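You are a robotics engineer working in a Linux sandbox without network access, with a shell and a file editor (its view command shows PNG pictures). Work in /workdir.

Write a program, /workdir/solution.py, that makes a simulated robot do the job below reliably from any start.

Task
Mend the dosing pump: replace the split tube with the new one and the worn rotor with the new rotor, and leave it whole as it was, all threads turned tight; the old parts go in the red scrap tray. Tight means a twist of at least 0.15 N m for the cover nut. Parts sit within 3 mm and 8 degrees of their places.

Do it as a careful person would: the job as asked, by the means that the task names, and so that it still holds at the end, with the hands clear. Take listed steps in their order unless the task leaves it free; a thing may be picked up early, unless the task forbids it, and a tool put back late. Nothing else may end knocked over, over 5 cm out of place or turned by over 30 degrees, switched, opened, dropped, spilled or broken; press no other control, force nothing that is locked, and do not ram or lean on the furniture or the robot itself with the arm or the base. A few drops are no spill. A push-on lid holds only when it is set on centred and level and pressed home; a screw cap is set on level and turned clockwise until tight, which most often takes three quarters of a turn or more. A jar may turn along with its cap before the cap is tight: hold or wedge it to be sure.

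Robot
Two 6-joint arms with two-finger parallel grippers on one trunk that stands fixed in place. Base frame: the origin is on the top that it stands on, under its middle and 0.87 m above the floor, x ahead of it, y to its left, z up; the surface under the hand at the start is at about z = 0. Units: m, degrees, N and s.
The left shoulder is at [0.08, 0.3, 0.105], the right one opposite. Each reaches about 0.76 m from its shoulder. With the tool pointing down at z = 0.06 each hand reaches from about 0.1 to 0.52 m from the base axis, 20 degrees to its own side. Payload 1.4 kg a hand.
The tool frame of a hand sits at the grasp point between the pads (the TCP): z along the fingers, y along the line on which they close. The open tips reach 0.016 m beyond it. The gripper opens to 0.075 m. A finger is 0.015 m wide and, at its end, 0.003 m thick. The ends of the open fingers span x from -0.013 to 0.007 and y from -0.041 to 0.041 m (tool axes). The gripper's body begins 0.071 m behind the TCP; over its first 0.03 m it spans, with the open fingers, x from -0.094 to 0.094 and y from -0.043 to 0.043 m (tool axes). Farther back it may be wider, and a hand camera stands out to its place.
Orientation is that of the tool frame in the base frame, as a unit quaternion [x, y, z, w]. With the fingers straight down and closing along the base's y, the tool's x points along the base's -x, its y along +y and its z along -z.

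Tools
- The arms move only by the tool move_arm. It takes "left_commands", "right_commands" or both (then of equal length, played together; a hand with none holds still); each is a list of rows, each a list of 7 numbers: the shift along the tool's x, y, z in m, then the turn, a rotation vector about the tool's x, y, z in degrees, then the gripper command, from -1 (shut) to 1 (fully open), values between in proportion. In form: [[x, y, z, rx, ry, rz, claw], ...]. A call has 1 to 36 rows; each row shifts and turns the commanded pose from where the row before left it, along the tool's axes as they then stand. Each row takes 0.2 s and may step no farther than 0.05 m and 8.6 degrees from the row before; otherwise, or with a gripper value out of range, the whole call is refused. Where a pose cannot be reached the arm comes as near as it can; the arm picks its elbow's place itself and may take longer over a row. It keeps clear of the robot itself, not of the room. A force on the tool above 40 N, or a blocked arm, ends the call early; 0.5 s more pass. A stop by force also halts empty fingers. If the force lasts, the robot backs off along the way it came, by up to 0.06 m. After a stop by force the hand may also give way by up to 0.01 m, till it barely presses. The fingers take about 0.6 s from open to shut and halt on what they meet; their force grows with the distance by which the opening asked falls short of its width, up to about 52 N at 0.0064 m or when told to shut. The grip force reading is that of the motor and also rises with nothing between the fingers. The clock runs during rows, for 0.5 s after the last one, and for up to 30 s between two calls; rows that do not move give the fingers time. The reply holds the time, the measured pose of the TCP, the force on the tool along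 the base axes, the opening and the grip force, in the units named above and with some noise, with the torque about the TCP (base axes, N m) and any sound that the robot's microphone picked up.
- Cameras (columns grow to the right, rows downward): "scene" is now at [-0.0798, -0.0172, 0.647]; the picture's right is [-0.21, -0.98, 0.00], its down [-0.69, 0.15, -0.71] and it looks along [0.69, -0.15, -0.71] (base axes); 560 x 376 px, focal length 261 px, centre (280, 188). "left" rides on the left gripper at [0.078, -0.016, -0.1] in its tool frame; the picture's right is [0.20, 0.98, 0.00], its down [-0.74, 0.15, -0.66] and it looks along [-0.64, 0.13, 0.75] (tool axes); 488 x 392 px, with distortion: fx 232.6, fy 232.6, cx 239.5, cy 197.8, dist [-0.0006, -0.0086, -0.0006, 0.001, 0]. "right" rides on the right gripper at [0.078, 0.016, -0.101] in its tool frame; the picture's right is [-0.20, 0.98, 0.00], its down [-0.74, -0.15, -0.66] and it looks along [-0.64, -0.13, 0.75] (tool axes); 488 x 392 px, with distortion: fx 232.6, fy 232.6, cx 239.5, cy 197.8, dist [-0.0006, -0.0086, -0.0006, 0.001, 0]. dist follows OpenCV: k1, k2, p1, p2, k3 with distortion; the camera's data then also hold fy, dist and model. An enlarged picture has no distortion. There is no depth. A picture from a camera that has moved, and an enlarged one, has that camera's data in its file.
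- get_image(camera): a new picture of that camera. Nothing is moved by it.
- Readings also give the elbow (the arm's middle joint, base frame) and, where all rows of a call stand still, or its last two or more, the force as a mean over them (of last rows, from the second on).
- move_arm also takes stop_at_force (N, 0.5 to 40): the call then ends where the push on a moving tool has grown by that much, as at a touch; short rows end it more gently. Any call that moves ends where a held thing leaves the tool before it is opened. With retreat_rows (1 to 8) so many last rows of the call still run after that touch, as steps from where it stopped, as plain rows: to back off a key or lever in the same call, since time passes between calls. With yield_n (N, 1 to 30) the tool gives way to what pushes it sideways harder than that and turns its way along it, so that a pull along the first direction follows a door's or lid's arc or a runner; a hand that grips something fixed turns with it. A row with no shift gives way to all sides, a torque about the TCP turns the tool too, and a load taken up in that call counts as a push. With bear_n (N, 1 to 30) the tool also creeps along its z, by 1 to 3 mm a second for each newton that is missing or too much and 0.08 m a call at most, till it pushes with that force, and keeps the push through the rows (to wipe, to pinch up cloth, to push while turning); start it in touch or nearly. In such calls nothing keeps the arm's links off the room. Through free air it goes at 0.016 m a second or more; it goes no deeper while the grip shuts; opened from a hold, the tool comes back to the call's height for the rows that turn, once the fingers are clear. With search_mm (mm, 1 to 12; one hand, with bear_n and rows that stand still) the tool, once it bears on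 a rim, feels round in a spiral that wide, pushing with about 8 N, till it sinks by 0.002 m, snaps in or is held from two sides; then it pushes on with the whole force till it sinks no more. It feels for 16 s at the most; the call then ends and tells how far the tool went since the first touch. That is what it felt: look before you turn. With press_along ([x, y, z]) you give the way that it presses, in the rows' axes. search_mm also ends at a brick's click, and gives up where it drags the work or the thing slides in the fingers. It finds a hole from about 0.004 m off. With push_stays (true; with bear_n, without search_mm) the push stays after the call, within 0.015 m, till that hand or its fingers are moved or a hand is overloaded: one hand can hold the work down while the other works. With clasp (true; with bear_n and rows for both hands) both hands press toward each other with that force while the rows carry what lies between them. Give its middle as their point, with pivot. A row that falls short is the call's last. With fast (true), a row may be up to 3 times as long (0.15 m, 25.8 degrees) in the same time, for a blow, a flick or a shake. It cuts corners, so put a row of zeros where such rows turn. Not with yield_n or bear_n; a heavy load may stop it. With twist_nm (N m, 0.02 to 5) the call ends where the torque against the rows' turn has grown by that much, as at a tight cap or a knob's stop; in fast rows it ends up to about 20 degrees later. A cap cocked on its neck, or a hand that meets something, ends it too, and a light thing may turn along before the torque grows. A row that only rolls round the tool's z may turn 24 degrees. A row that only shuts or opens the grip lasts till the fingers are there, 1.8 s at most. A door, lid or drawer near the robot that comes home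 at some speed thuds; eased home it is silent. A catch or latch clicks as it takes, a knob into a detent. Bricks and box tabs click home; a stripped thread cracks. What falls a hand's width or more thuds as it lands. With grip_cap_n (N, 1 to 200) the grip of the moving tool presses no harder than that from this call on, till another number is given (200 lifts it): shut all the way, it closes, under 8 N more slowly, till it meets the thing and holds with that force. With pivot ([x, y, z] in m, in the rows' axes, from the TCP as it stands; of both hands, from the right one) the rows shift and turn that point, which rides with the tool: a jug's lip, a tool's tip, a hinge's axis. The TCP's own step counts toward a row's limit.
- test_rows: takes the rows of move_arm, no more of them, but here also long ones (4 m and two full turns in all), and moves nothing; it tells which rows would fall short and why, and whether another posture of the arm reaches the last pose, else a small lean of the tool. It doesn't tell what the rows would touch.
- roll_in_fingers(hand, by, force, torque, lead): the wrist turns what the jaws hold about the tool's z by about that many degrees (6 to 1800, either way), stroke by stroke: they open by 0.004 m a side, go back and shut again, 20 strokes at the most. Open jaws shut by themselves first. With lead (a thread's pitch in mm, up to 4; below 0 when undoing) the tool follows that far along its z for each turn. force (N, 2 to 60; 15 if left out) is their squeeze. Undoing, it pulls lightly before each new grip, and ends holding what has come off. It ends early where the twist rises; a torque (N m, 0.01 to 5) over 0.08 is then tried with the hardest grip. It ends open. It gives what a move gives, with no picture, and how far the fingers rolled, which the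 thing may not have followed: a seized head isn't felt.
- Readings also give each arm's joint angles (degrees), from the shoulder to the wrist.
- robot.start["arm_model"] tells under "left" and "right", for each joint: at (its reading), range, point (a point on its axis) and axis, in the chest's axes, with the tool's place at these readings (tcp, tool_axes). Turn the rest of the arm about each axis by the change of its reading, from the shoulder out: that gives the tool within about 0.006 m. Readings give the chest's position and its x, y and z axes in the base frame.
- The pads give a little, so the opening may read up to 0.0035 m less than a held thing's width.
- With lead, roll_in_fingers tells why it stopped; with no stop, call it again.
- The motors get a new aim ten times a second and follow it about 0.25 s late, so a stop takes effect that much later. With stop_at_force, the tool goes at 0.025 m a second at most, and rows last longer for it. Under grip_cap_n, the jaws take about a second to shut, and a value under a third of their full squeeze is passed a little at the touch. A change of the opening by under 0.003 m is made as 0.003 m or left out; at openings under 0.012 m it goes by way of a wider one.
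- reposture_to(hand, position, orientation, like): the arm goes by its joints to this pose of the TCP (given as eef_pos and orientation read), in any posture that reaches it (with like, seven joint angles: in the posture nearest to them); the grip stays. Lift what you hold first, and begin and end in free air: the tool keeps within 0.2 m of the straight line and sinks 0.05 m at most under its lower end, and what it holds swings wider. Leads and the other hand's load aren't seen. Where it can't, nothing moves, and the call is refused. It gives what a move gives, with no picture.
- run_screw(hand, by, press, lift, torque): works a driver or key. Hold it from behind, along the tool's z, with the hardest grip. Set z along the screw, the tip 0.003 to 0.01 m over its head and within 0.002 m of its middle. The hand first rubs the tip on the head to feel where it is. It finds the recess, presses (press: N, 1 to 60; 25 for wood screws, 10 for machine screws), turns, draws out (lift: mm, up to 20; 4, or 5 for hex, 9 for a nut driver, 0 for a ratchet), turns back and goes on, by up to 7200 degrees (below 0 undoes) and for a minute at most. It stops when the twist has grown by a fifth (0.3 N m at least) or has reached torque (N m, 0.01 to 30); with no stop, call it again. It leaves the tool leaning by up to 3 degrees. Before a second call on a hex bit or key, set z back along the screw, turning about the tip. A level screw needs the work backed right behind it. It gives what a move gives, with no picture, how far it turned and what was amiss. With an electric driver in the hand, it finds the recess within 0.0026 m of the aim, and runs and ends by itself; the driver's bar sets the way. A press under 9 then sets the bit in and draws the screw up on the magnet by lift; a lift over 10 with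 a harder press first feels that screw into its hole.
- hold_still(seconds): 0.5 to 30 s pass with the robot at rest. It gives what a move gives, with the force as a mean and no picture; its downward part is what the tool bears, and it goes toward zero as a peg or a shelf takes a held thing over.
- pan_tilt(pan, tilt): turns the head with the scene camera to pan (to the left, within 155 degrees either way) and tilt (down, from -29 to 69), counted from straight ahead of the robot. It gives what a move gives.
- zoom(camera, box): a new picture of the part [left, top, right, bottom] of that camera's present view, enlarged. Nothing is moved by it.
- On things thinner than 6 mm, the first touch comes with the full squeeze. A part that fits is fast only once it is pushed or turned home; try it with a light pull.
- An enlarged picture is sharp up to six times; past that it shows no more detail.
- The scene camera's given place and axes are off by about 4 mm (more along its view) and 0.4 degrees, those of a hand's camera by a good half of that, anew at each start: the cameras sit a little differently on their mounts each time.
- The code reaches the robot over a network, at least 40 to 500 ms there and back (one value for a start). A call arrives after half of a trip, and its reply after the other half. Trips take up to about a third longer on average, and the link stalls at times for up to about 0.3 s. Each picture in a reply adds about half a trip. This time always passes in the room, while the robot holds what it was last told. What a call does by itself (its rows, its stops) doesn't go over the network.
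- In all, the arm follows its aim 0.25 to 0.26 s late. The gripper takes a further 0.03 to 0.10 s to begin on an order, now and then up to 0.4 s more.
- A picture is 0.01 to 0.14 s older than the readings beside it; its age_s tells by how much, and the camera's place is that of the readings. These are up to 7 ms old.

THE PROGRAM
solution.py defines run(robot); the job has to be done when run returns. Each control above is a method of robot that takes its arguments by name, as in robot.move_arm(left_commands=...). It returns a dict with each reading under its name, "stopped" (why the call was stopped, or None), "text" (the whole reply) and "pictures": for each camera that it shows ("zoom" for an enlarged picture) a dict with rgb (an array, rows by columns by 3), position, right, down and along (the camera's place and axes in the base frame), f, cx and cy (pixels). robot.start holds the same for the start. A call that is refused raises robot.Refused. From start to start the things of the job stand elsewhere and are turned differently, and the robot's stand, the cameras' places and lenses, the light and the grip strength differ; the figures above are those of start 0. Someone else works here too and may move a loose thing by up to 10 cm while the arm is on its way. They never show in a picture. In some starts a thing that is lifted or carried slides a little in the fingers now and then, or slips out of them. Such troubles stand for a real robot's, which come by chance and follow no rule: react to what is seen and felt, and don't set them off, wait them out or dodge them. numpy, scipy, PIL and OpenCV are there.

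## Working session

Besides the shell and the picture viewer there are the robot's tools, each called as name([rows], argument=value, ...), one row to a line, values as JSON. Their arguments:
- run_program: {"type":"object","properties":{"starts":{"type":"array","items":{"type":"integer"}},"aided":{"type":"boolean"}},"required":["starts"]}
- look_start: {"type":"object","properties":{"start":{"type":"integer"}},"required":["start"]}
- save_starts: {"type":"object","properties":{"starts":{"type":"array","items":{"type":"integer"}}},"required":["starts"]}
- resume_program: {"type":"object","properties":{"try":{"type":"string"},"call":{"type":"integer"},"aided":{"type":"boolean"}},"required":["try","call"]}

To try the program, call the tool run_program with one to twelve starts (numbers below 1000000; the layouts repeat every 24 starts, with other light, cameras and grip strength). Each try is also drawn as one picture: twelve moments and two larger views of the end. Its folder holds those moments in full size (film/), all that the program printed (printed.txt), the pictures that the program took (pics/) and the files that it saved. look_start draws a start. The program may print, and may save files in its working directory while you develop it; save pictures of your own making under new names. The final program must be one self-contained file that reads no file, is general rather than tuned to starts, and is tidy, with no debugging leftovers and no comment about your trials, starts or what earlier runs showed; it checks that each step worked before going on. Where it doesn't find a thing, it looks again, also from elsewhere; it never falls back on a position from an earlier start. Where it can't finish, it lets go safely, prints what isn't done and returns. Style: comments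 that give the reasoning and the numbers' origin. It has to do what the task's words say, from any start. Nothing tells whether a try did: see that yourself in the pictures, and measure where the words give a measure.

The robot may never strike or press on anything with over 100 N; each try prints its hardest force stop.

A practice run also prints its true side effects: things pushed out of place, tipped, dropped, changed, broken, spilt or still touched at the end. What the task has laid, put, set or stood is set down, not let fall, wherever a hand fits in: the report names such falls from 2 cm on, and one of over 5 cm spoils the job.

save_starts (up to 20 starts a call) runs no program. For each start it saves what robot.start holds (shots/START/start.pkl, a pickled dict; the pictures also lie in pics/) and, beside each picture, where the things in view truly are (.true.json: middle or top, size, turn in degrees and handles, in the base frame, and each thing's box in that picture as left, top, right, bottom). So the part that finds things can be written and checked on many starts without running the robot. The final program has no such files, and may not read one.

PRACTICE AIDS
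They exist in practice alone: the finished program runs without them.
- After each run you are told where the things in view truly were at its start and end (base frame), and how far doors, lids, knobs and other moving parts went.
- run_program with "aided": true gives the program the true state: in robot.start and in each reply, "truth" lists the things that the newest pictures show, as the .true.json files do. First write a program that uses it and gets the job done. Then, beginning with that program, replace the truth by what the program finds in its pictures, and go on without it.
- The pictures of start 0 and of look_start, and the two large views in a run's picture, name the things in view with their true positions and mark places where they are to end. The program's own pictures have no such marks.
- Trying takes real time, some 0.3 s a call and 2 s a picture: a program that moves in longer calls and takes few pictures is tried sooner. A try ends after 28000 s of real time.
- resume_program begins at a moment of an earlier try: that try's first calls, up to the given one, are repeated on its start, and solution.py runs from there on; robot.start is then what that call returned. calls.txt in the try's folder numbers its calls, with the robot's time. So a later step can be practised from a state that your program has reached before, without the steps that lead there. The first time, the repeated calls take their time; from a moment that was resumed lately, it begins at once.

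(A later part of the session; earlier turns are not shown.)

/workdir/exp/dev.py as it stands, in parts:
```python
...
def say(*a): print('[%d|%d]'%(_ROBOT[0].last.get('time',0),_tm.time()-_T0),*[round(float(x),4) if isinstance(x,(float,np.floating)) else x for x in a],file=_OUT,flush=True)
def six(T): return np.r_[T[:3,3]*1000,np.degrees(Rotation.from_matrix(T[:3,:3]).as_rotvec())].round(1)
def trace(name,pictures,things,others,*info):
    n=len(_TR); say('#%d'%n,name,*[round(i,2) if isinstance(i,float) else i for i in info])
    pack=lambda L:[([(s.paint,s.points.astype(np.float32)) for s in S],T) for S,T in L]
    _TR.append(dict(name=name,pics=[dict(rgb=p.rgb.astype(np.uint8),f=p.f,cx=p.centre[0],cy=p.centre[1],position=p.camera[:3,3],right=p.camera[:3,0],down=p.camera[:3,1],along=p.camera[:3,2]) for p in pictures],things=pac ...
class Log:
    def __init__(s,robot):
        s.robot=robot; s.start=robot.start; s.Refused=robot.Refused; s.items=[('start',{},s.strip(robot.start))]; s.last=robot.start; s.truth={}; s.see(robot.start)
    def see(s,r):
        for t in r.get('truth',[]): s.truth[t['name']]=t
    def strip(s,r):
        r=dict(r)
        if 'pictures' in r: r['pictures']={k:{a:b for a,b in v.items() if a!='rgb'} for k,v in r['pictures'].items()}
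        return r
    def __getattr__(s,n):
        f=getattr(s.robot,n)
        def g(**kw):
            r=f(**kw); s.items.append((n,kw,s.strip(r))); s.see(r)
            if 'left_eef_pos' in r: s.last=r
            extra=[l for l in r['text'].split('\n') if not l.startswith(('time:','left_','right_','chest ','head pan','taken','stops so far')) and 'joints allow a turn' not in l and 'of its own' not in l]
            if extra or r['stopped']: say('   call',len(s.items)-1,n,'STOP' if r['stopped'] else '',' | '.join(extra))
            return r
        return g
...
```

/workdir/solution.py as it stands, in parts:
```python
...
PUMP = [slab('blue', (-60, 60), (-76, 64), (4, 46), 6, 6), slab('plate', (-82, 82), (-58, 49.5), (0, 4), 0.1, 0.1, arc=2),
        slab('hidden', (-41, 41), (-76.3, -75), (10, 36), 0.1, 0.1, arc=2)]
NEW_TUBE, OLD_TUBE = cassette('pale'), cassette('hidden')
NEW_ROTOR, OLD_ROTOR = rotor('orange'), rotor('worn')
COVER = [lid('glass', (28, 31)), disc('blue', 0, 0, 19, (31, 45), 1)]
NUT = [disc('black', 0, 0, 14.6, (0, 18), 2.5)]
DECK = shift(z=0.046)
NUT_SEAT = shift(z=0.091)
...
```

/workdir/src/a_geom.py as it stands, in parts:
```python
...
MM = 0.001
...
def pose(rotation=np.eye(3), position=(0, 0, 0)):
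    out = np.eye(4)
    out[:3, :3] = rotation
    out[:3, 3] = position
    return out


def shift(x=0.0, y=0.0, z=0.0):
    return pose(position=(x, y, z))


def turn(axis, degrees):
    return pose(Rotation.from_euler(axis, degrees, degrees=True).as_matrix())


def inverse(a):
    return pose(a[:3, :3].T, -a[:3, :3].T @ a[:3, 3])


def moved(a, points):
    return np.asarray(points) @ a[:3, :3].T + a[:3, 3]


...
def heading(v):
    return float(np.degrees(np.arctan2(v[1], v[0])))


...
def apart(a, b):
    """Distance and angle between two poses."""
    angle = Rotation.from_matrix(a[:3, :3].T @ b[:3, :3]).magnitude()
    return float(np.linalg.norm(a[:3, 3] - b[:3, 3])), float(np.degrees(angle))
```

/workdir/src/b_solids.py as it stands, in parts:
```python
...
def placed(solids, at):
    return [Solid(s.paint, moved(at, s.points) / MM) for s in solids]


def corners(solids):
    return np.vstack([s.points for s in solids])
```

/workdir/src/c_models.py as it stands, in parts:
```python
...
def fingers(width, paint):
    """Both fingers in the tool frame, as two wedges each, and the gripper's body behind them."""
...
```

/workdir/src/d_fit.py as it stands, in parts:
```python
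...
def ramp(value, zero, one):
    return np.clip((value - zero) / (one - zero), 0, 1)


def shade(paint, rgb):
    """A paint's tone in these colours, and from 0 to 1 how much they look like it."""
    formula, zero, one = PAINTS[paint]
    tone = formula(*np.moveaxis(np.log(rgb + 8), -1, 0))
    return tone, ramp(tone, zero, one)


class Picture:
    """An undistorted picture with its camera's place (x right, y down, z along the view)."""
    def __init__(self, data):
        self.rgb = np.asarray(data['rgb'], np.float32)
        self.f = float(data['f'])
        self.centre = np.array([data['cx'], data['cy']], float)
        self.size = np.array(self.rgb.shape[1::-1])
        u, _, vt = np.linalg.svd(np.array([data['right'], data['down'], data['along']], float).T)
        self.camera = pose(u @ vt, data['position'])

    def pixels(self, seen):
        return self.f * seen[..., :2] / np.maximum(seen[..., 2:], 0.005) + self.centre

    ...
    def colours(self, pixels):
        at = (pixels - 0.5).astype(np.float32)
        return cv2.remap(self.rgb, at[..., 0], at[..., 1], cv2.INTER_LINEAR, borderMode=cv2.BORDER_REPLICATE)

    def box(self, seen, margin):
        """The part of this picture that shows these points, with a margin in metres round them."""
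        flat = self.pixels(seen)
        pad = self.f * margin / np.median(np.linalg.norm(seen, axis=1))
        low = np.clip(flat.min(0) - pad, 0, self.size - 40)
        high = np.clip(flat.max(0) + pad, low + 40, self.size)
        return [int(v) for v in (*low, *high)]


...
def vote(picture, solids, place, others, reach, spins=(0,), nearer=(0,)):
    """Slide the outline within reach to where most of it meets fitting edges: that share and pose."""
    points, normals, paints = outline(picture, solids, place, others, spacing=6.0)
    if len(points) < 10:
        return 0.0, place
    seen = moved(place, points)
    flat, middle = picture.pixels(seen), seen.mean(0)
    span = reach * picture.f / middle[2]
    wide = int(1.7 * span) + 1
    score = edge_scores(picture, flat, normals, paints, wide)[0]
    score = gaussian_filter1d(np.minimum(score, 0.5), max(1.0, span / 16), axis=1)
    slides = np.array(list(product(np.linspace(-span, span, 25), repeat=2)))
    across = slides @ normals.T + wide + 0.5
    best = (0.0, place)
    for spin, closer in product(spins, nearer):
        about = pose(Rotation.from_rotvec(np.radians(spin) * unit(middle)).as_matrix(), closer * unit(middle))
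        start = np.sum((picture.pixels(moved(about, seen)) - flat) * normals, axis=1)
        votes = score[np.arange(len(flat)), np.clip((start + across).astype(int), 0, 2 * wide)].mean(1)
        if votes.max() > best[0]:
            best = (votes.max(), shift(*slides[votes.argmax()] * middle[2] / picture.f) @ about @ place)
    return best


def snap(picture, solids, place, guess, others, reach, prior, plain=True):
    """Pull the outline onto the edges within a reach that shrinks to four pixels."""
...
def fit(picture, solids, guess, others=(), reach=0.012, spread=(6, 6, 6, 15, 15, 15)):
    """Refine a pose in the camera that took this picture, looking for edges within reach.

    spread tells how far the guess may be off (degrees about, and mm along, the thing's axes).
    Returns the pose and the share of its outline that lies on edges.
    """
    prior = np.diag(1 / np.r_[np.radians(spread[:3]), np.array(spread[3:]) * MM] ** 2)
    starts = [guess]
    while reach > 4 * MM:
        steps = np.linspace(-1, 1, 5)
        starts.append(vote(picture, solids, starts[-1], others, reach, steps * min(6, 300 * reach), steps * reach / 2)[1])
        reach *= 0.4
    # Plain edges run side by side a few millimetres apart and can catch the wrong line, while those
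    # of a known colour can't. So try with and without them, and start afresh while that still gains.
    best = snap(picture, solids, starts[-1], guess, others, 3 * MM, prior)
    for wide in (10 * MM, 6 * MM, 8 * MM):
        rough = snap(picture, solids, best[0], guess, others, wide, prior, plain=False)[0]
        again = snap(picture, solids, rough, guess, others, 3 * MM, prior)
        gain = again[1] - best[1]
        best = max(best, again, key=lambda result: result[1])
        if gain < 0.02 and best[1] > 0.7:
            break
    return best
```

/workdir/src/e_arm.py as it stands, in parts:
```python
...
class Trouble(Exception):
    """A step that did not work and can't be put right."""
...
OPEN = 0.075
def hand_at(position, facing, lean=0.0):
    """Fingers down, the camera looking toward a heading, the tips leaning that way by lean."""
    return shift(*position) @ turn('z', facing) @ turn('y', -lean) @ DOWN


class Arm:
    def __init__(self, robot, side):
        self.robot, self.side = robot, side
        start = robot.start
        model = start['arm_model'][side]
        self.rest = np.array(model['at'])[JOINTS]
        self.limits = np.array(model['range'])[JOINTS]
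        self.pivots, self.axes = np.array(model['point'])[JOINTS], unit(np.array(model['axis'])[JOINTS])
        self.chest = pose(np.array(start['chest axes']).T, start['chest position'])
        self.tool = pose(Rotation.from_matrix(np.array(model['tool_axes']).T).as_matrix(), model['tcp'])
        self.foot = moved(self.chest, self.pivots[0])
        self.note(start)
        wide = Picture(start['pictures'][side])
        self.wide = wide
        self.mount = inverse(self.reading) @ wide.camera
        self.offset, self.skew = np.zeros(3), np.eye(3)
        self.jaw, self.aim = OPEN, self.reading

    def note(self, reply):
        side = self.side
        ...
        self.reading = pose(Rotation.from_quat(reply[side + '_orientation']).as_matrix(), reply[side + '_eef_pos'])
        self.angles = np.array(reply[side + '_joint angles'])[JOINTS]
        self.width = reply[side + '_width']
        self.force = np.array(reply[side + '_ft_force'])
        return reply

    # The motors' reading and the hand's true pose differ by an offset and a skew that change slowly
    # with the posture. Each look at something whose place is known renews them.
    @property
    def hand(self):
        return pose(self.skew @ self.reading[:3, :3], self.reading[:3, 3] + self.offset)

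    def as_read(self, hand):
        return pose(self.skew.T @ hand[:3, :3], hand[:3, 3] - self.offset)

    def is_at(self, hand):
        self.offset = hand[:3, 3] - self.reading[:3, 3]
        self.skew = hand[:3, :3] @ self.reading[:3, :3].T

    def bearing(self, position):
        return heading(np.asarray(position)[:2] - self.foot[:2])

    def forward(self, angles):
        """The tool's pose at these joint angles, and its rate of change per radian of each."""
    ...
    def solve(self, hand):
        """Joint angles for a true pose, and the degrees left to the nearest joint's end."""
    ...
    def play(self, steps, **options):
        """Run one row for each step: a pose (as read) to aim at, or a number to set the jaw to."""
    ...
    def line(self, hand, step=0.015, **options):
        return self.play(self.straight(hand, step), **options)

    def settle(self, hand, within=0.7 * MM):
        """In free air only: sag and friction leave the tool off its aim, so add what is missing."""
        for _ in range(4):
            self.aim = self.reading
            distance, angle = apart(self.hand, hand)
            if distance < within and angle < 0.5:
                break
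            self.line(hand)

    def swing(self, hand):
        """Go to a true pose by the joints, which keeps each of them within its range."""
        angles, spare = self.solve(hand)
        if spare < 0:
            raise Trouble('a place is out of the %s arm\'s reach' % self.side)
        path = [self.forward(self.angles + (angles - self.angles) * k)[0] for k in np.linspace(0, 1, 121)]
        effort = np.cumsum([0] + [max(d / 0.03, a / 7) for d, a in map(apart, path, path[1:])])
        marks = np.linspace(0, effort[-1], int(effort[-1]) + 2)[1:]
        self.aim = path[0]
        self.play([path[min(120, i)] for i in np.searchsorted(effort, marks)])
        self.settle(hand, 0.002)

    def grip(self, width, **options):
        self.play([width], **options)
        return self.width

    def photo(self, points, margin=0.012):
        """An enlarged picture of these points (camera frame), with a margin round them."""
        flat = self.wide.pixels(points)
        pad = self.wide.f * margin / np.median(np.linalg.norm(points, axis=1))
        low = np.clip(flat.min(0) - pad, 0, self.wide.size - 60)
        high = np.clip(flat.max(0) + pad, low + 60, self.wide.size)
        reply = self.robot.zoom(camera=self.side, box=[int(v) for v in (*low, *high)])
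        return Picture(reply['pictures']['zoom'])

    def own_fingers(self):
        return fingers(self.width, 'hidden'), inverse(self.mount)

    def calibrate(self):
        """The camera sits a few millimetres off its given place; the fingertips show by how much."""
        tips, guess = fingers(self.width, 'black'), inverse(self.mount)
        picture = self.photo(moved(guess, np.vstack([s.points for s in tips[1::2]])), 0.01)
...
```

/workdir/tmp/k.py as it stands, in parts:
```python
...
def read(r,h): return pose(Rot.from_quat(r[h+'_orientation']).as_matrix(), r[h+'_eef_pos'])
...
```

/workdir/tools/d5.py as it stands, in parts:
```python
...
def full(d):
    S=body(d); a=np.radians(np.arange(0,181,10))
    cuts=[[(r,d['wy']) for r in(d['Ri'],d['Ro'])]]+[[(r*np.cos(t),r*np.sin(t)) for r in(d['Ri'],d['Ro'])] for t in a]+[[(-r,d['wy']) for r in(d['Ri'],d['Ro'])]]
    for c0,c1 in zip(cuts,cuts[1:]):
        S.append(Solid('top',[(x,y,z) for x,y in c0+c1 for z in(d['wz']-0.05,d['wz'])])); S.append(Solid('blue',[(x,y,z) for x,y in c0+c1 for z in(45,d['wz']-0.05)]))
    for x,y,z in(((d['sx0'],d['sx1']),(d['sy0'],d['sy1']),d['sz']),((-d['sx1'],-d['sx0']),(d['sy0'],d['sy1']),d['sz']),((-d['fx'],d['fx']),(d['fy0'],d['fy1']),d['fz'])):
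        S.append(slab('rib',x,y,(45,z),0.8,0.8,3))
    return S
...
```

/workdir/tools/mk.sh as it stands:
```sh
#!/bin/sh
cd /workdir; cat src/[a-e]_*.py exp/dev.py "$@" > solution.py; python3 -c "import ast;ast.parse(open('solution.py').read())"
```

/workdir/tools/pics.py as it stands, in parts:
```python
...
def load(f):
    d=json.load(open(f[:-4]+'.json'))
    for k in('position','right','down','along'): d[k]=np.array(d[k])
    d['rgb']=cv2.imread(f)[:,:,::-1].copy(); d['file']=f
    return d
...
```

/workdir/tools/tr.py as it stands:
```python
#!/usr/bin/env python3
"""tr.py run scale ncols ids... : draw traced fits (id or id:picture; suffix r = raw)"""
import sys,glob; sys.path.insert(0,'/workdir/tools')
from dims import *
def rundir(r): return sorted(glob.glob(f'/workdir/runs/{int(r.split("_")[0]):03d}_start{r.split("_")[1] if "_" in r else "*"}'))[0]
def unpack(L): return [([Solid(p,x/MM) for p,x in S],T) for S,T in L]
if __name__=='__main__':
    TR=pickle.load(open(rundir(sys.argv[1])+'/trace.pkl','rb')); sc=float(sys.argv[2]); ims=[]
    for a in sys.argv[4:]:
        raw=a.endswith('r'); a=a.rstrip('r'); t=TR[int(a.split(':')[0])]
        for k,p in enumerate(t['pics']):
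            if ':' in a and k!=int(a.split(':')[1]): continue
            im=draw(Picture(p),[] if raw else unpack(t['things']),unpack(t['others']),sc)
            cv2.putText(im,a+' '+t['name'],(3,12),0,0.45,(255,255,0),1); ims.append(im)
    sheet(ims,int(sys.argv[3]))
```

```bash
cd /workdir && cat > tools/reach.py <<'E'
from dims import *
import time
exec(open('/workdir/src/e_arm.py').read())
class R: start=pickle.load(open('/workdir/shots/0/start.pkl','rb'))
a=Arm(R,'left'); print(a.limits.T, a.foot)
t0=time.time(); n=0
for z in (0.02,0.08,0.11,0.135,0.16):
  print('z',z,' rows r; cols roll 0,30,60,90,110: feasible leans (spare>3)')
  for r in (0.15,0.2,0.3,0.36,0.42,0.48,0.52):
    row=[]
    for roll in (0,30,60,90,110):
        ok=[l for l in range(-30,46,5) if a.solve(hand_at((a.foot[0]+r,a.foot[1],z),roll,l))[1]>3]; n+=16
        row.append('%4d..%-3d'%(min(ok),max(ok)) if ok else '    -    ')
    print('  ',r,*row)
print((time.time()-t0)/n)
for s in range(12):
    T={t['name']:t for t in json.load(open(f'/workdir/shots/{s}/pics/000_scene.true.json'))['things']}
    st=pickle.load(open(f'/workdir/shots/{s}/start.pkl','rb')); R.start=st; l,r=Arm(R,'left'),Arm(R,'right')
    c=np.array(T['cover nut']['centre']); print(s,'feet',l.foot[:2],r.foot[:2],'pump r %.3f %.3f'%(np.linalg.norm((c-l.foot)[:2]),np.linalg.norm((c-r.foot)[:2])),'bear %d %d'%(l.bearing(c),r.bearing(c)),'yaw',T['cover nut']['yaw'],'tube',T['new tube']['yaw'],'tray r %.2f'%np.linalg.norm((np.array(T['scrap tray']['centre'])-r.foot)[:2]),np.round(st['pictures']['scene']['position'],2))
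E
cd tools && python3 reach.py
```

```text
[[-148.  -88.    2.  -88.    2. -118.]
 [ 173.  118.  175.   88.  178.  118.]] [0.06  0.3   0.064]
z 0.02  rows r; cols roll 0,30,60,90,110: feasible leans (spare>3)
   0.15  -30..45   -30..45   -30..45   -30..30   -30..15 
   0.2  -30..45   -30..45   -30..45   -30..35   -30..15 
   0.3  -25..45   -30..45   -30..45   -30..45   -30..20 
   0.36  -15..45   -20..45   -30..45   -30..45   -30..20 
   0.42   -5..45    -5..45   -15..45   -30..45   -30..20 
   0.48    5..45     5..45     0..45   -30..40   -30..15 
   0.52   15..45    15..45    15..45      -      -30..-5 
z 0.08  rows r; cols roll 0,30,60,90,110: feasible leans (spare>3)
   0.15  -30..45   -30..45   -30..45   -30..30   -30..15 
   0.2  -25..45   -30..45   -30..45   -30..35   -30..15 
   0.3  -15..45   -15..45   -25..45   -30..45   -30..20 
   0.36   -5..45   -10..45   -15..45   -30..45   -30..20 
   0.42    0..45     0..45    -5..45   -30..40   -30..15 
   0.48   10..45    10..45    15..45      -      -30..-5 
   0.52   20..45    20..45    30..45      -      -30..-20
z 0.11  rows r; cols roll 0,30,60,90,110: feasible leans (spare>3)
   0.15  -15..45   -20..45   -25..45   -30..25   -30..15 
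   0.2  -15..45   -15..45   -25..45   -30..35   -30..15 
   0.3   -5..45   -10..45   -20..45   -30..45   -30..20 
   0.36    0..45     0..45   -10..45   -30..40   -30..15 
   0.42    5..45     5..45     5..45   -20..20   -30..5  
   0.48   15..45    15..45    20..45      -      -30..-15
   0.52   25..45    25..45    35..45      -         -    
z 0.135  rows r; cols roll 0,30,60,90,110: feasible leans (spare>3)
   0.15   -5..45    -5..45   -10..40   -15..10   -25..-5 
   0.2   -5..45   -10..45   -15..45   -30..25   -30..10 
   0.3    0..45    -5..45   -10..45   -30..35   -30..15 
   0.36    5..45     5..45     0..45   -30..25   -30..5  
   0.42   10..45    10..45    15..45      -      -30..-5 
   0.48   20..45    20..45    30..45      -      -30..-25
   0.52   25..45    30..45    40..45      -         -    
z 0.16  rows r; cols roll 0,30,60,90,110: feasible leans (spare>3)
   0.15    5..45     5..45    10..30      -         -    
   0.2    0..45     0..45     0..45      -      -30..-10
   0.3    5..45     5..45     0..45   -15..10   -30..0  
   0.36   10..45    10..45    10..45      -      -30..-5 
   0.42   15..45    15..45    20..45      -      -30..-15
   0.48   20..45    25..45    35..45      -         -    
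   0.52   30..45    35..45      -         -         -    
0.0015642839670181275
0 feet [0.06 0.3 ] [ 0.06 -0.3 ] pump r 0.455 0.370 bear -51 40 yaw -63.0 tube -17.0 tray r 0.38 [-0.08 -0.02  0.65]
1 feet [0.06 0.3 ] [ 0.06 -0.3 ] pump r 0.445 0.418 bear -45 42 yaw -105.0 tube 144.0 tray r 0.34 [-0.09 -0.    0.63]
2 feet [0.06 0.3 ] [ 0.06 -0.3 ] pump r 0.452 0.343 bear -55 41 yaw -60.0 tube 11.0 tray r 0.41 [-0.08  0.    0.64]
3 feet [0.06 0.3 ] [ 0.06 -0.3 ] pump r 0.477 0.390 bear -49 37 yaw -93.0 tube 32.0 tray r 0.38 [-0.08 -0.    0.64]
4 feet [0.06 0.3 ] [ 0.06 -0.3 ] pump r 0.397 0.348 bear -56 50 yaw -119.0 tube 33.0 tray r 0.33 [-0.09  0.    0.63]
5 feet [0.06 0.3 ] [ 0.06 -0.3 ] pump r 0.356 0.332 bear -61 59 yaw -112.0 tube -176.0 tray r 0.45 [-0.09  0.02  0.63]
6 feet [0.06 0.3 ] [ 0.06 -0.3 ] pump r 0.443 0.351 bear -54 42 yaw -87.0 tube -89.0 tray r 0.40 [-0.09 -0.    0.64]
7 feet [0.06 0.3 ] [ 0.06 -0.3 ] pump r 0.400 0.292 bear -64 54 yaw -55.0 tube 65.0 tray r 0.36 [-0.09 -0.02  0.64]
8 feet [0.06 0.3 ] [ 0.06 -0.3 ] pump r 0.413 0.339 bear -56 48 yaw -79.0 tube -135.0 tray r 0.37 [-0.09 -0.01  0.63]
9 feet [0.06 0.3 ] [ 0.06 -0.3 ] pump r 0.343 0.346 bear -60 60 yaw -106.0 tube -13.0 tray r 0.30 [-0.09  0.01  0.63]
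10 feet [0.06 0.3 ] [ 0.06 -0.3 ] pump r 0.466 0.435 bear -43 39 yaw -70.0 tube 57.0 tray r 0.29 [-0.08 -0.02  0.65]
11 feet [0.06 0.3 ] [ 0.06 -0.3 ] pump r 0.437 0.318 bear -59 45 yaw -86.0 tube -163.0 tray r 0.29 [-0.09 -0.01  0.64]
```

```bash
cd /workdir && python3 - <<'E'
s=open('src/d_fit.py').read()
# Picture carries what blocks its view; fit works in the base frame
s=s.replace('''        self.camera = pose(u @ vt, data['position'])
''','''        self.camera = pose(u @ vt, data['position'])
        self.blind = []  # what rides with the camera and covers part of its view
''')
s=s.replace('''    def box(self, seen, margin):
        """The part of this picture that shows these points, with a margin in metres round them."""
        flat = self.pixels(seen)
        pad = self.f * margin / np.median(np.linalg.norm(seen, axis=1))
        low = np.clip(flat.min(0) - pad, 0, self.size - 40)
        high = np.clip(flat.max(0) + pad, low + 40, self.size)
        return [int(v) for v in (*low, *high)]
''','''    def seen(self, things):
        """(solids, pose) pairs of the base frame as the camera has them, with what rides on it."""
        return [(solids, inverse(self.camera) @ place) for solids, place in things] + self.blind
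''')
s=s.replace('''    """Refine a pose in the camera that took this picture, looking for edges within reach.
''','''    """Refine a thing's pose from a picture, looking for edges within reach; others may cover it.
''')
s=s.replace('''    starts = [guess]
    while reach > 4 * MM:
        steps = np.linspace(-1, 1, 5)
        starts.append(vote(picture, solids, starts[-1], others, reach, steps * min(6, 300 * reach), steps * reach / 2)[1])
        reach *= 0.4
''','''    place = guess = inverse(picture.camera) @ guess
    others, steps = picture.seen(others), np.linspace(-1, 1, 5)
    while reach > 4 * MM:
        place = vote(picture, solids, place, others, reach, steps * min(6, 300 * reach), steps * reach / 2)[1]
        reach *= 0.4
''')
s=s.replace("best = snap(picture, solids, starts[-1], guess, others, 3 * MM, prior)","best = snap(picture, solids, place, guess, others, 3 * MM, prior)")
s=s.replace('''            break
    return best
''','''            break
    return picture.camera @ best[0], best[1]


class Eye:
    """A camera that takes enlarged pictures of places in the base frame."""

    def __init__(self, robot, name):
        self.robot, self.name = robot, name
        self.wide = Picture(robot.start['pictures'][name])

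    def camera(self):
        return self.wide.camera

    def photo(self, points, margin):
        seen = moved(inverse(self.camera()), points)
        flat = self.wide.pixels(seen)
        pad = self.wide.f * margin / np.median(np.linalg.norm(seen, axis=1))
        low = np.clip(flat.min(0) - pad, 0, self.wide.size - 40)
        high = np.clip(flat.max(0) + pad, low + 40, self.wide.size)
        reply = self.robot.zoom(camera=self.name, box=[int(v) for v in (*low, *high)])
        picture = Picture(reply['pictures']['zoom'])
        picture.camera = self.camera()
        return picture
''')
open('src/d_fit.py','w').write(s)

s=open('src/e_arm.py').read()
s=s.replace('''class Arm:
    def __init__(self, robot, side):
        self.robot, self.side = robot, side
''','''class Arm(Eye):
    def __init__(self, robot, side):
        super().__init__(robot, side)
''').replace('self.side','self.name')
s=s.replace('''        wide = Picture(start['pictures'][side])
        self.wide = wide
        self.mount = inverse(self.reading) @ wide.camera
''','''        self.mount = inverse(self.reading) @ self.wide.camera
''')
s=s.replace('''        self.jaw, self.aim = OPEN, self.reading
''','''        self.jaw, self.aim = OPEN, self.reading
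        self.load, self.hold = None, None  # the thing in the fingers, and its pose in the tool frame
''')
s=s[:s.index("    def settle(self")]+'''    def settle(self, hand, within=0.7 * MM):
        """Sag and friction leave the tool off its aim, so add what is missing. False if it is blocked."""
        for _ in range(4):
            distance, angle = apart(self.hand, hand)
            if distance < within and angle < 0.5:
                break
            self.aim = self.reading
            self.line(hand)
            if apart(self.hand, hand)[0] > max(0.006, 0.6 * distance):
                return False
        self.aim = self.as_read(hand)
        return True

    def lag(self):
        """How far the tool stays above its aim: beyond 4 mm or so it rests on something."""
        return self.reading[2, 3] - self.aim[2, 3]

    def spare(self, *hands):
        return min(self.solve(hand)[1] for hand in hands)

    def aloft(self, hand, height):
        """The pose above this one, tipped outward no more than the wrist needs, that clears a height."""
        points = corners(fingers(OPEN, '')[1:])
        if self.load:
            points = np.vstack([points, moved(self.hold, corners(self.load.solids))])
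        about = shift(*hand[:3, 3]) @ turn('z', self.bearing(hand[:3, 3]))
        for tip in range(0, 50, 4):
            tipped = about @ turn('y', -tip) @ inverse(about) @ hand
            tipped = shift(z=max(0.0, height - moved(tipped, points)[:, 2].min())) @ tipped
            if self.spare(tipped) > 2:
                return tipped
        raise Trouble('a place is out of the %s arm\\'s reach' % self.name)

    def travel(self, hand, height):
        """Rise, go over by the joints, which keeps each within its range, and come down on a true pose."""
        first, last = (self.solve(self.aloft(end, height))[0] for end in (self.hand, hand))
        stops = [self.angles]
        for share in np.linspace(0, 1, 5):
            over = self.forward(first + (last - first) * share)[0]
            stops.append(self.solve(self.aloft(self.as_true(over), height))[0])
        stops.append(self.solve(hand)[0])
        path = [self.forward(a + (b - a) * k)[0] for a, b in zip(stops, stops[1:]) for k in np.linspace(0, 1, 60)]
        effort = np.cumsum([0] + [max(d / 0.03, a / 7) for d, a in map(apart, path, path[1:])])
        marks = np.linspace(0, effort[-1], int(effort[-1]) + 2)[1:]
        self.aim = path[0]
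        stopped = self.play([path[min(len(path) - 1, i)] for i in np.searchsorted(effort, marks)])['stopped']
        return not stopped and self.settle(hand, 0.002)

    def grip(self, width):
        self.play([width])
        return self.width

    def camera(self):
        return self.hand @ self.mount

    def photo(self, points, margin):
        picture = super().photo(points, margin)
        picture.blind = [(fingers(self.width, 'hidden'), inverse(self.mount))]
        return picture

    def calibrate(self):
        """The camera sits a few millimetres off its given place; the fingertips show by how much."""
        tips = fingers(self.width, 'black')
        picture = super().photo(moved(self.hand, corners(tips[1::2])), 0.01)
        place, share = fit(picture, tips, self.hand, reach=0.007, spread=(0.01, 0.01, 0.01, 4, 4, 4))
        trace('calibrate', picture, tips, place, [], share, ((inverse(self.hand) @ place)[:3, 3] / MM).round(1))
        if share > 0.6:
            self.mount = inverse(place) @ self.camera()
        return share > 0.6
'''
s=s.replace('''    @property
    def hand(self):
        return pose(self.skew @ self.reading[:3, :3], self.reading[:3, 3] + self.offset)
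''','''    @property
    def hand(self):
        return self.as_true(self.reading)

    def as_true(self, reading):
        return pose(self.skew @ reading[:3, :3], reading[:3, 3] + self.offset)
''')
open('src/e_arm.py','w').write(s)

s=open('exp/dev.py').read()
a=s.index("def trace("); b=s.index("class Log:")
s=s[:a]+'''_SOL={}
def trace(name,p,solids,place,others,*info):
    n=len(_TR); say('#%d'%n,name,*[round(float(i),2) if isinstance(i,(float,np.floating)) else i for i in info])
    pack=lambda L:[([_SOL.setdefault(id(s),(s,(s.paint,s.points.astype(np.float32))))[1] for s in S],T) for S,T in L]
    _TR.append(dict(name=name,pics=[dict(jpg=cv2.imencode('.jpg',p.rgb.astype(np.uint8),[1,95,cv2.IMWRITE_JPEG_SAMPLING_FACTOR,cv2.IMWRITE_JPEG_SAMPLING_FACTOR_444])[1],f=p.f,cx=p.centre[0],cy=p.centre[1],position=p.camera[:3,3],right=p.camera[:3,0],down=p.camera[:3,1],along=p.camera[:3,2])],things=pack([(solids,inverse(p.camera)@place)]),others=pack(p.seen(others))))
def truth(name):
    t=_ROBOT[0].truth.get(name)
    return (t['centre'],t['yaw'],t['tilt']) if t else ''
'''+s[b:]
open('exp/dev.py','w').write(s)
s=open('tools/tr.py').read()
s=s.replace("if __name__","def loadtr(r):\n    TR=pickle.load(open(rundir(r)+'/trace.pkl','rb'))\n    for t in TR:\n        for p in t['pics']:\n            if 'jpg' in p: p['rgb']=cv2.imdecode(p['jpg'],1)\n    return TR\nif __name__")
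s=s.replace("TR=pickle.load(open(rundir(sys.argv[1])+'/trace.pkl','rb')); sc","TR=loadtr(sys.argv[1]); sc")
open('tools/tr.py','w').write(s)
E
cat > src/f_things.py <<'E'


# ----------------------------------------------------------------------------------------------
# The things of the job, and how they are found on the bench.
# ----------------------------------------------------------------------------------------------

class Thing:
    """What is known of a thing: its looks, how to hold it, where it belongs and where it is.

    paint and bulk: the colour that gives it away, and the most that a patch of it measures across.
    period: the turn after which it looks the same. pinch: where the fingers take it (mm).
    holds: each heading that the hand may face, with the thing's width between the fingers (mm).
    gates: heights above its seat at which it is lined up before it enters a narrower gap (mm).
    """

    def __init__(self, name, solids, paint, bulk, period=360, pinch=None, holds=(), seat=DECK, gates=()):
        self.name, self.solids, self.paint, self.bulk, self.period = name, solids, paint, bulk, period
        self.pinch, self.holds, self.seat, self.gates = pinch, holds, seat, np.array(gates) * MM
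        self.points = corners(solids)
        self.middle = (self.points.min(0) + self.points.max(0)) / 2
        self.place = None

    def body(self):
        return moved(self.place, self.points)


# The stretch of bench that the arms reach, seen from above in cells of 2.5 mm.
CELL = 0.0025
BENCH = np.stack(np.meshgrid(np.arange(0.08, 0.62, CELL), np.arange(-0.48, 0.48, CELL), indexing='ij'), -1)


def from_above(picture, height):
    """The colour of each cell of the bench, true for what is at that height, and whether it is in view."""
    seen = moved(inverse(picture.camera), np.dstack([BENCH, np.full(BENCH.shape[:2], height)]))
    flat = picture.pixels(seen)
    return picture.colours(flat), np.all((flat > 0) & (flat < picture.size), axis=2) & (seen[..., 2] > 0)


def likely_spots(picture, thing, count):
    """Places where a thing's colour is densest and stands out from what lies round it."""
    rgb, shown = from_above(picture, thing.middle[2])
    tone, like = shade(thing.paint, cv2.GaussianBlur(rgb, (0, 0), 0.8))
    side = int(thing.bulk / CELL) | 1
    rest = cv2.morphologyEx(tone, cv2.MORPH_OPEN, np.ones((side, side), np.uint8))
    size = np.ptp(thing.points[:, :2], axis=0).mean() / CELL
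    density = cv2.GaussianBlur(like * ramp(tone - rest, 0.1, 0.4) * shown, (0, 0), size / 2.5)
    spots = []
    while len(spots) < count and density.max() > 0.02:
        spots.append(BENCH[np.unravel_index(density.argmax(), density.shape)])
        density[np.linalg.norm(BENCH - spots[-1], axis=2) < 0.6 * size * CELL] = 0
    return spots


def identify(picture, thing, solids, spot):
    """Try a thing at every turn round a spot; the pose that fits best and its share."""
    eye, others = inverse(picture.camera), picture.seen([])
    tries = []
    for yaw in range(0, thing.period, 10):
        guess = shift(*spot, 0.002) @ turn('z', yaw) @ shift(*-thing.middle[:2])
        tries.append(vote(picture, solids, eye @ guess, others, 0.03))
    fits = []
    for _, place in sorted(tries, key=lambda one: -one[0])[:3]:
        guess = picture.camera @ place
        sight = guess[:3, 3] - picture.camera[:3, 3]
        guess[:3, 3] += sight * (0.002 - guess[2, 3]) / sight[2]  # back onto the bench, along the view
        fits.append(fit(picture, solids, guess, reach=0.006, spread=(0.3, 0.3, 10, 10, 10, 1)))
    return max(fits, key=lambda one: one[1])


def search(eye, thing, solids):
    """Look over the whole bench for a thing, and closely at each likely spot."""
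    overview = eye.photo(np.c_[BENCH[::40, ::40].reshape(-1, 2), np.zeros(60)], 0.03)
    best = (None, 0.0)
    for spot in likely_spots(overview, thing, 5):
        close = eye.photo([(*spot, thing.middle[2])], np.linalg.norm(np.ptp(thing.points, axis=0)) / 2 + 0.03)
        found = identify(close, thing, solids, spot)
        trace('search', close, solids, found[0], [], thing.name, found[1], moved(found[0], thing.middle), round(heading(found[0][:3, 0])), truth(thing.name))
        best = max(best, found, key=lambda one: one[1])
        if best[1] > 0.7:
            break
    return best
E
cat > exp/e8.py <<'E'
def main(R):
    l,r=Arm(R,'left'),Arm(R,'right')
    for a,s in((l,1),(r,-1)):
        a.travel(hand_at(a.foot*(1,1,0)+moved(turn('z',s*40),(0.26,0,0.16)),s*40,12),0.12)
    eye=Eye(R,'scene'); to=np.array([0.35,0,0])-eye.camera()[:3,3]
    rep=R.pan_tilt(pan=heading(to),tilt=float(np.degrees(np.arctan2(-to[2],np.hypot(*to[:2])))))
    say(rep.get('pictures',{}).keys())
    eye.wide=Picture(R.get_image(camera='scene')['pictures']['scene'])
    whole=PUMP+placed(OLD_TUBE,DECK)+placed(OLD_ROTOR,DECK)+placed(COVER,DECK)+placed(NUT,NUT_SEAT)
    for t,S in((Thing('dosing pump',PUMP,'blue',0.25),whole),(Thing('scrap tray',TRAY,'red',0.3,180),TRAY),(Thing('new tube',NEW_TUBE,'pale',0.04),NEW_TUBE),(Thing('new rotor',NEW_ROTOR,'orange',0.07,180),NEW_ROTOR)):
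        search(eye,t,S)
E
tools/mk.sh src/f_things.py exp/e8.py
```

```text
(no output)
```

run_program(starts=[1,2,4,5,7,10], aided=true)

```text
start 1: the program ran to its end; ended at 34 s after 24 calls; force stops 0; side effects: none; picture: runs/011_start1/film.png
truly, at the start (base frame, m): dosing pump middle [0.364, -0.018, 0.051], turned -105.0 degrees; new tube middle [0.391, 0.214, 0.021], turned 144.0 degrees; new rotor middle [0.268, 0.255, 0.016], turned -53.0 degrees; pump cover middle [0.374, -0.02, 0.069], turned -105.0 degrees; cover nut middle [0.37, -0.019, 0.1], turned -105.0 degrees; split tube middle [0.354, -0.015, 0.063], turned -105.0 degrees; worn rotor middle [0.37, -0.019, 0.058], turned -105.0 degrees; red scrap tray top [0.399, -0.257, 0.004], turned -88.0 degrees; scrap tray middle [0.399, -0.257, 0.016], turned -88.0 degrees; spares tray middle [0.381, 0.252, 0.006], turned -97.0 degrees; pump leaflet middle [0.753, 0.066, 0.133], turned -108.0 degrees
truly, at the end (base frame, m): dosing pump middle [0.364, -0.018, 0.051], turned -105.0 degrees; new tube middle [0.391, 0.214, 0.021], turned 144.0 degrees; new rotor middle [0.268, 0.255, 0.016], turned -53.0 degrees; pump cover middle [0.374, -0.02, 0.069], turned -105.0 degrees; cover nut middle [0.37, -0.019, 0.1], turned -105.0 degrees; split tube middle [0.354, -0.015, 0.063], turned -105.0 degrees; worn rotor middle [0.37, -0.019, 0.058], turned -105.0 degrees; red scrap tray top [0.399, -0.257, 0.004], turned -88.0 degrees; spares tray middle [0.381, 0.252, 0.006], turned -97.0 degrees; scrap tray middle [0.399, -0.257, 0.016], turned -88.0 degrees

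start 2: the program ran to its end; ended at 39 s after 20 calls; force stops 0; side effects: none; picture: runs/011_start2/film.png
truly, at the start (base frame, m): dosing pump middle [0.311, -0.075, 0.051], turned -60.0 degrees; new tube middle [0.297, 0.185, 0.021], turned 11.0 degrees; new rotor middle [0.393, 0.165, 0.016], turned 39.0 degrees; pump cover middle [0.32, -0.069, 0.069], turned -60.0 degrees; cover nut middle [0.316, -0.072, 0.1], turned -60.0 degrees; split tube middle [0.302, -0.08, 0.063], turned -60.0 degrees; worn rotor middle [0.316, -0.072, 0.058], turned -60.0 degrees; red scrap tray top [0.468, -0.304, 0.004], turned -83.0 degrees; scrap tray middle [0.468, -0.304, 0.016], turned -83.0 degrees; spares tray middle [0.334, 0.211, 0.006], turned -94.0 degrees; pump leaflet middle [0.782, -0.102, 0.133], turned -78.0 degrees
truly, at the end (base frame, m): dosing pump middle [0.311, -0.075, 0.051], turned -60.0 degrees; new tube middle [0.297, 0.185, 0.021], turned 11.0 degrees; new rotor middle [0.393, 0.165, 0.016], turned 39.0 degrees; pump cover middle [0.32, -0.069, 0.069], turned -60.0 degrees; cover nut middle [0.316, -0.072, 0.1], turned -60.0 degrees; split tube middle [0.302, -0.08, 0.063], turned -60.0 degrees; worn rotor middle [0.316, -0.072, 0.058], turned -60.0 degrees; red scrap tray top [0.468, -0.304, 0.004], turned -83.0 degrees; spares tray middle [0.334, 0.211, 0.006], turned -94.0 degrees; scrap tray middle [0.468, -0.304, 0.016], turned -83.0 degrees

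start 4: the program ran to its end; ended at 30 s after 21 calls; force stops 0; side effects: none; picture: runs/011_start4/film.png
truly, at the start (base frame, m): dosing pump middle [0.275, -0.027, 0.051], turned -119.0 degrees; new tube middle [0.376, 0.24, 0.021], turned 33.0 degrees; new rotor middle [0.282, 0.341, 0.016], turned 8.0 degrees; pump cover middle [0.284, -0.033, 0.069], turned -119.0 degrees; cover nut middle [0.28, -0.03, 0.1], turned -119.0 degrees; split tube middle [0.266, -0.022, 0.063], turned -119.0 degrees; worn rotor middle [0.28, -0.03, 0.058], turned -119.0 degrees; red scrap tray top [0.389, -0.263, 0.004], turned -79.0 degrees; scrap tray middle [0.389, -0.263, 0.016], turned -79.0 degrees; spares tray middle [0.31, 0.241, 0.006], turned -81.0 degrees; pump leaflet middle [0.756, -0.059, 0.133], turned -72.0 degrees
truly, at the end (base frame, m): dosing pump middle [0.275, -0.027, 0.051], turned -119.0 degrees; new tube middle [0.376, 0.24, 0.021], turned 33.0 degrees; new rotor middle [0.282, 0.341, 0.016], turned 8.0 degrees; pump cover middle [0.284, -0.033, 0.069], turned -119.0 degrees; cover nut middle [0.28, -0.03, 0.1], turned -119.0 degrees; split tube middle [0.266, -0.022, 0.063], turned -119.0 degrees; worn rotor middle [0.28, -0.03, 0.058], turned -119.0 degrees; red scrap tray top [0.389, -0.263, 0.004], turned -79.0 degrees; spares tray middle [0.31, 0.241, 0.006], turned -81.0 degrees; scrap tray middle [0.389, -0.263, 0.016], turned -79.0 degrees

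start 5: the program ran to its end; ended at 43 s after 25 calls; force stops 0; side effects: none; picture: runs/011_start5/film.png
truly, at the start (base frame, m): dosing pump middle [0.222, -0.012, 0.051], turned -112.0 degrees; new tube middle [0.429, 0.31, 0.021], turned -176.0 degrees; new rotor middle [0.27, 0.202, 0.016], turned -55.0 degrees; pump cover middle [0.232, -0.016, 0.069], turned -112.0 degrees; cover nut middle [0.228, -0.014, 0.1], turned -112.0 degrees; split tube middle [0.213, -0.008, 0.063], turned -112.0 degrees; worn rotor middle [0.228, -0.014, 0.058], turned -112.0 degrees; red scrap tray top [0.486, -0.152, 0.004], turned -67.0 degrees; spares tray middle [0.335, 0.248, 0.006], turned -90.0 degrees; scrap tray middle [0.486, -0.152, 0.016], turned -67.0 degrees; pump leaflet middle [0.748, 0.1, 0.133], turned -94.0 degrees
truly, at the end (base frame, m): dosing pump middle [0.222, -0.012, 0.051], turned -112.0 degrees; new tube middle [0.429, 0.31, 0.021], turned -176.0 degrees; new rotor middle [0.27, 0.202, 0.016], turned -55.0 degrees; pump cover middle [0.232, -0.016, 0.069], turned -112.0 degrees; cover nut middle [0.228, -0.014, 0.1], turned -112.0 degrees; split tube middle [0.213, -0.008, 0.063], turned -112.0 degrees; worn rotor middle [0.228, -0.014, 0.058], turned -112.0 degrees; red scrap tray top [0.486, -0.152, 0.004], turned -67.0 degrees; spares tray middle [0.335, 0.248, 0.006], turned -90.0 degrees; scrap tray middle [0.486, -0.152, 0.016], turned -67.0 degrees

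start 7: the program ran to its end; ended at 35 s after 26 calls; force stops 0; side effects: none; picture: runs/011_start7/film.png
truly, at the start (base frame, m): dosing pump middle [0.224, -0.065, 0.051], turned -55.0 degrees; new tube middle [0.399, 0.257, 0.021], turned 65.0 degrees; new rotor middle [0.286, 0.168, 0.016], turned -136.0 degrees; pump cover middle [0.233, -0.059, 0.069], turned -55.0 degrees; cover nut middle [0.229, -0.062, 0.1], turned -55.0 degrees; split tube middle [0.216, -0.071, 0.063], turned -55.0 degrees; worn rotor middle [0.229, -0.062, 0.058], turned -55.0 degrees; red scrap tray top [0.415, -0.283, 0.004], turned -94.0 degrees; scrap tray middle [0.415, -0.283, 0.016], turned -94.0 degrees; spares tray middle [0.368, 0.212, 0.006], turned -91.0 degrees; pump leaflet middle [0.669, -0.135, 0.133], turned -89.0 degrees
truly, at the end (base frame, m): dosing pump middle [0.224, -0.065, 0.051], turned -55.0 degrees; new tube middle [0.399, 0.257, 0.021], turned 65.0 degrees; new rotor middle [0.286, 0.168, 0.016], turned -136.0 degrees; pump cover middle [0.233, -0.059, 0.069], turned -55.0 degrees; cover nut middle [0.229, -0.062, 0.1], turned -55.0 degrees; split tube middle [0.216, -0.071, 0.063], turned -55.0 degrees; worn rotor middle [0.229, -0.062, 0.058], turned -55.0 degrees; red scrap tray top [0.415, -0.283, 0.004], turned -94.0 degrees; scrap tray middle [0.415, -0.283, 0.016], turned -94.0 degrees; spares tray middle [0.368, 0.212, 0.006], turned -91.0 degrees

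start 10: the program ran to its end; ended at 27 s after 19 calls; force stops 0; side effects: none; picture: runs/011_start10/film.png
truly, at the start (base frame, m): dosing pump middle [0.391, -0.026, 0.051], turned -70.0 degrees; new tube middle [0.349, 0.217, 0.021], turned 57.0 degrees; new rotor middle [0.477, 0.201, 0.016], turned 110.0 degrees; pump cover middle [0.401, -0.022, 0.069], turned -70.0 degrees; cover nut middle [0.396, -0.023, 0.1], turned -70.0 degrees; split tube middle [0.381, -0.029, 0.063], turned -70.0 degrees; worn rotor middle [0.396, -0.023, 0.058], turned -70.0 degrees; red scrap tray top [0.345, -0.255, 0.004], turned -79.0 degrees; spares tray middle [0.378, 0.231, 0.006], turned -84.0 degrees; scrap tray middle [0.345, -0.255, 0.016], turned -79.0 degrees; pump leaflet middle [0.717, 0.068, 0.133], turned -101.0 degrees
truly, at the end (base frame, m): dosing pump middle [0.391, -0.026, 0.051], turned -70.0 degrees; new tube middle [0.349, 0.217, 0.021], turned 57.0 degrees; new rotor middle [0.477, 0.201, 0.016], turned 110.0 degrees; pump cover middle [0.401, -0.022, 0.069], turned -70.0 degrees; cover nut middle [0.396, -0.023, 0.1], turned -70.0 degrees; split tube middle [0.381, -0.029, 0.063], turned -70.0 degrees; worn rotor middle [0.396, -0.023, 0.058], turned -70.0 degrees; red scrap tray top [0.345, -0.255, 0.004], turned -79.0 degrees; scrap tray middle [0.345, -0.255, 0.016], turned -79.0 degrees; spares tray middle [0.378, 0.231, 0.006], turned -84.0 degrees
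```

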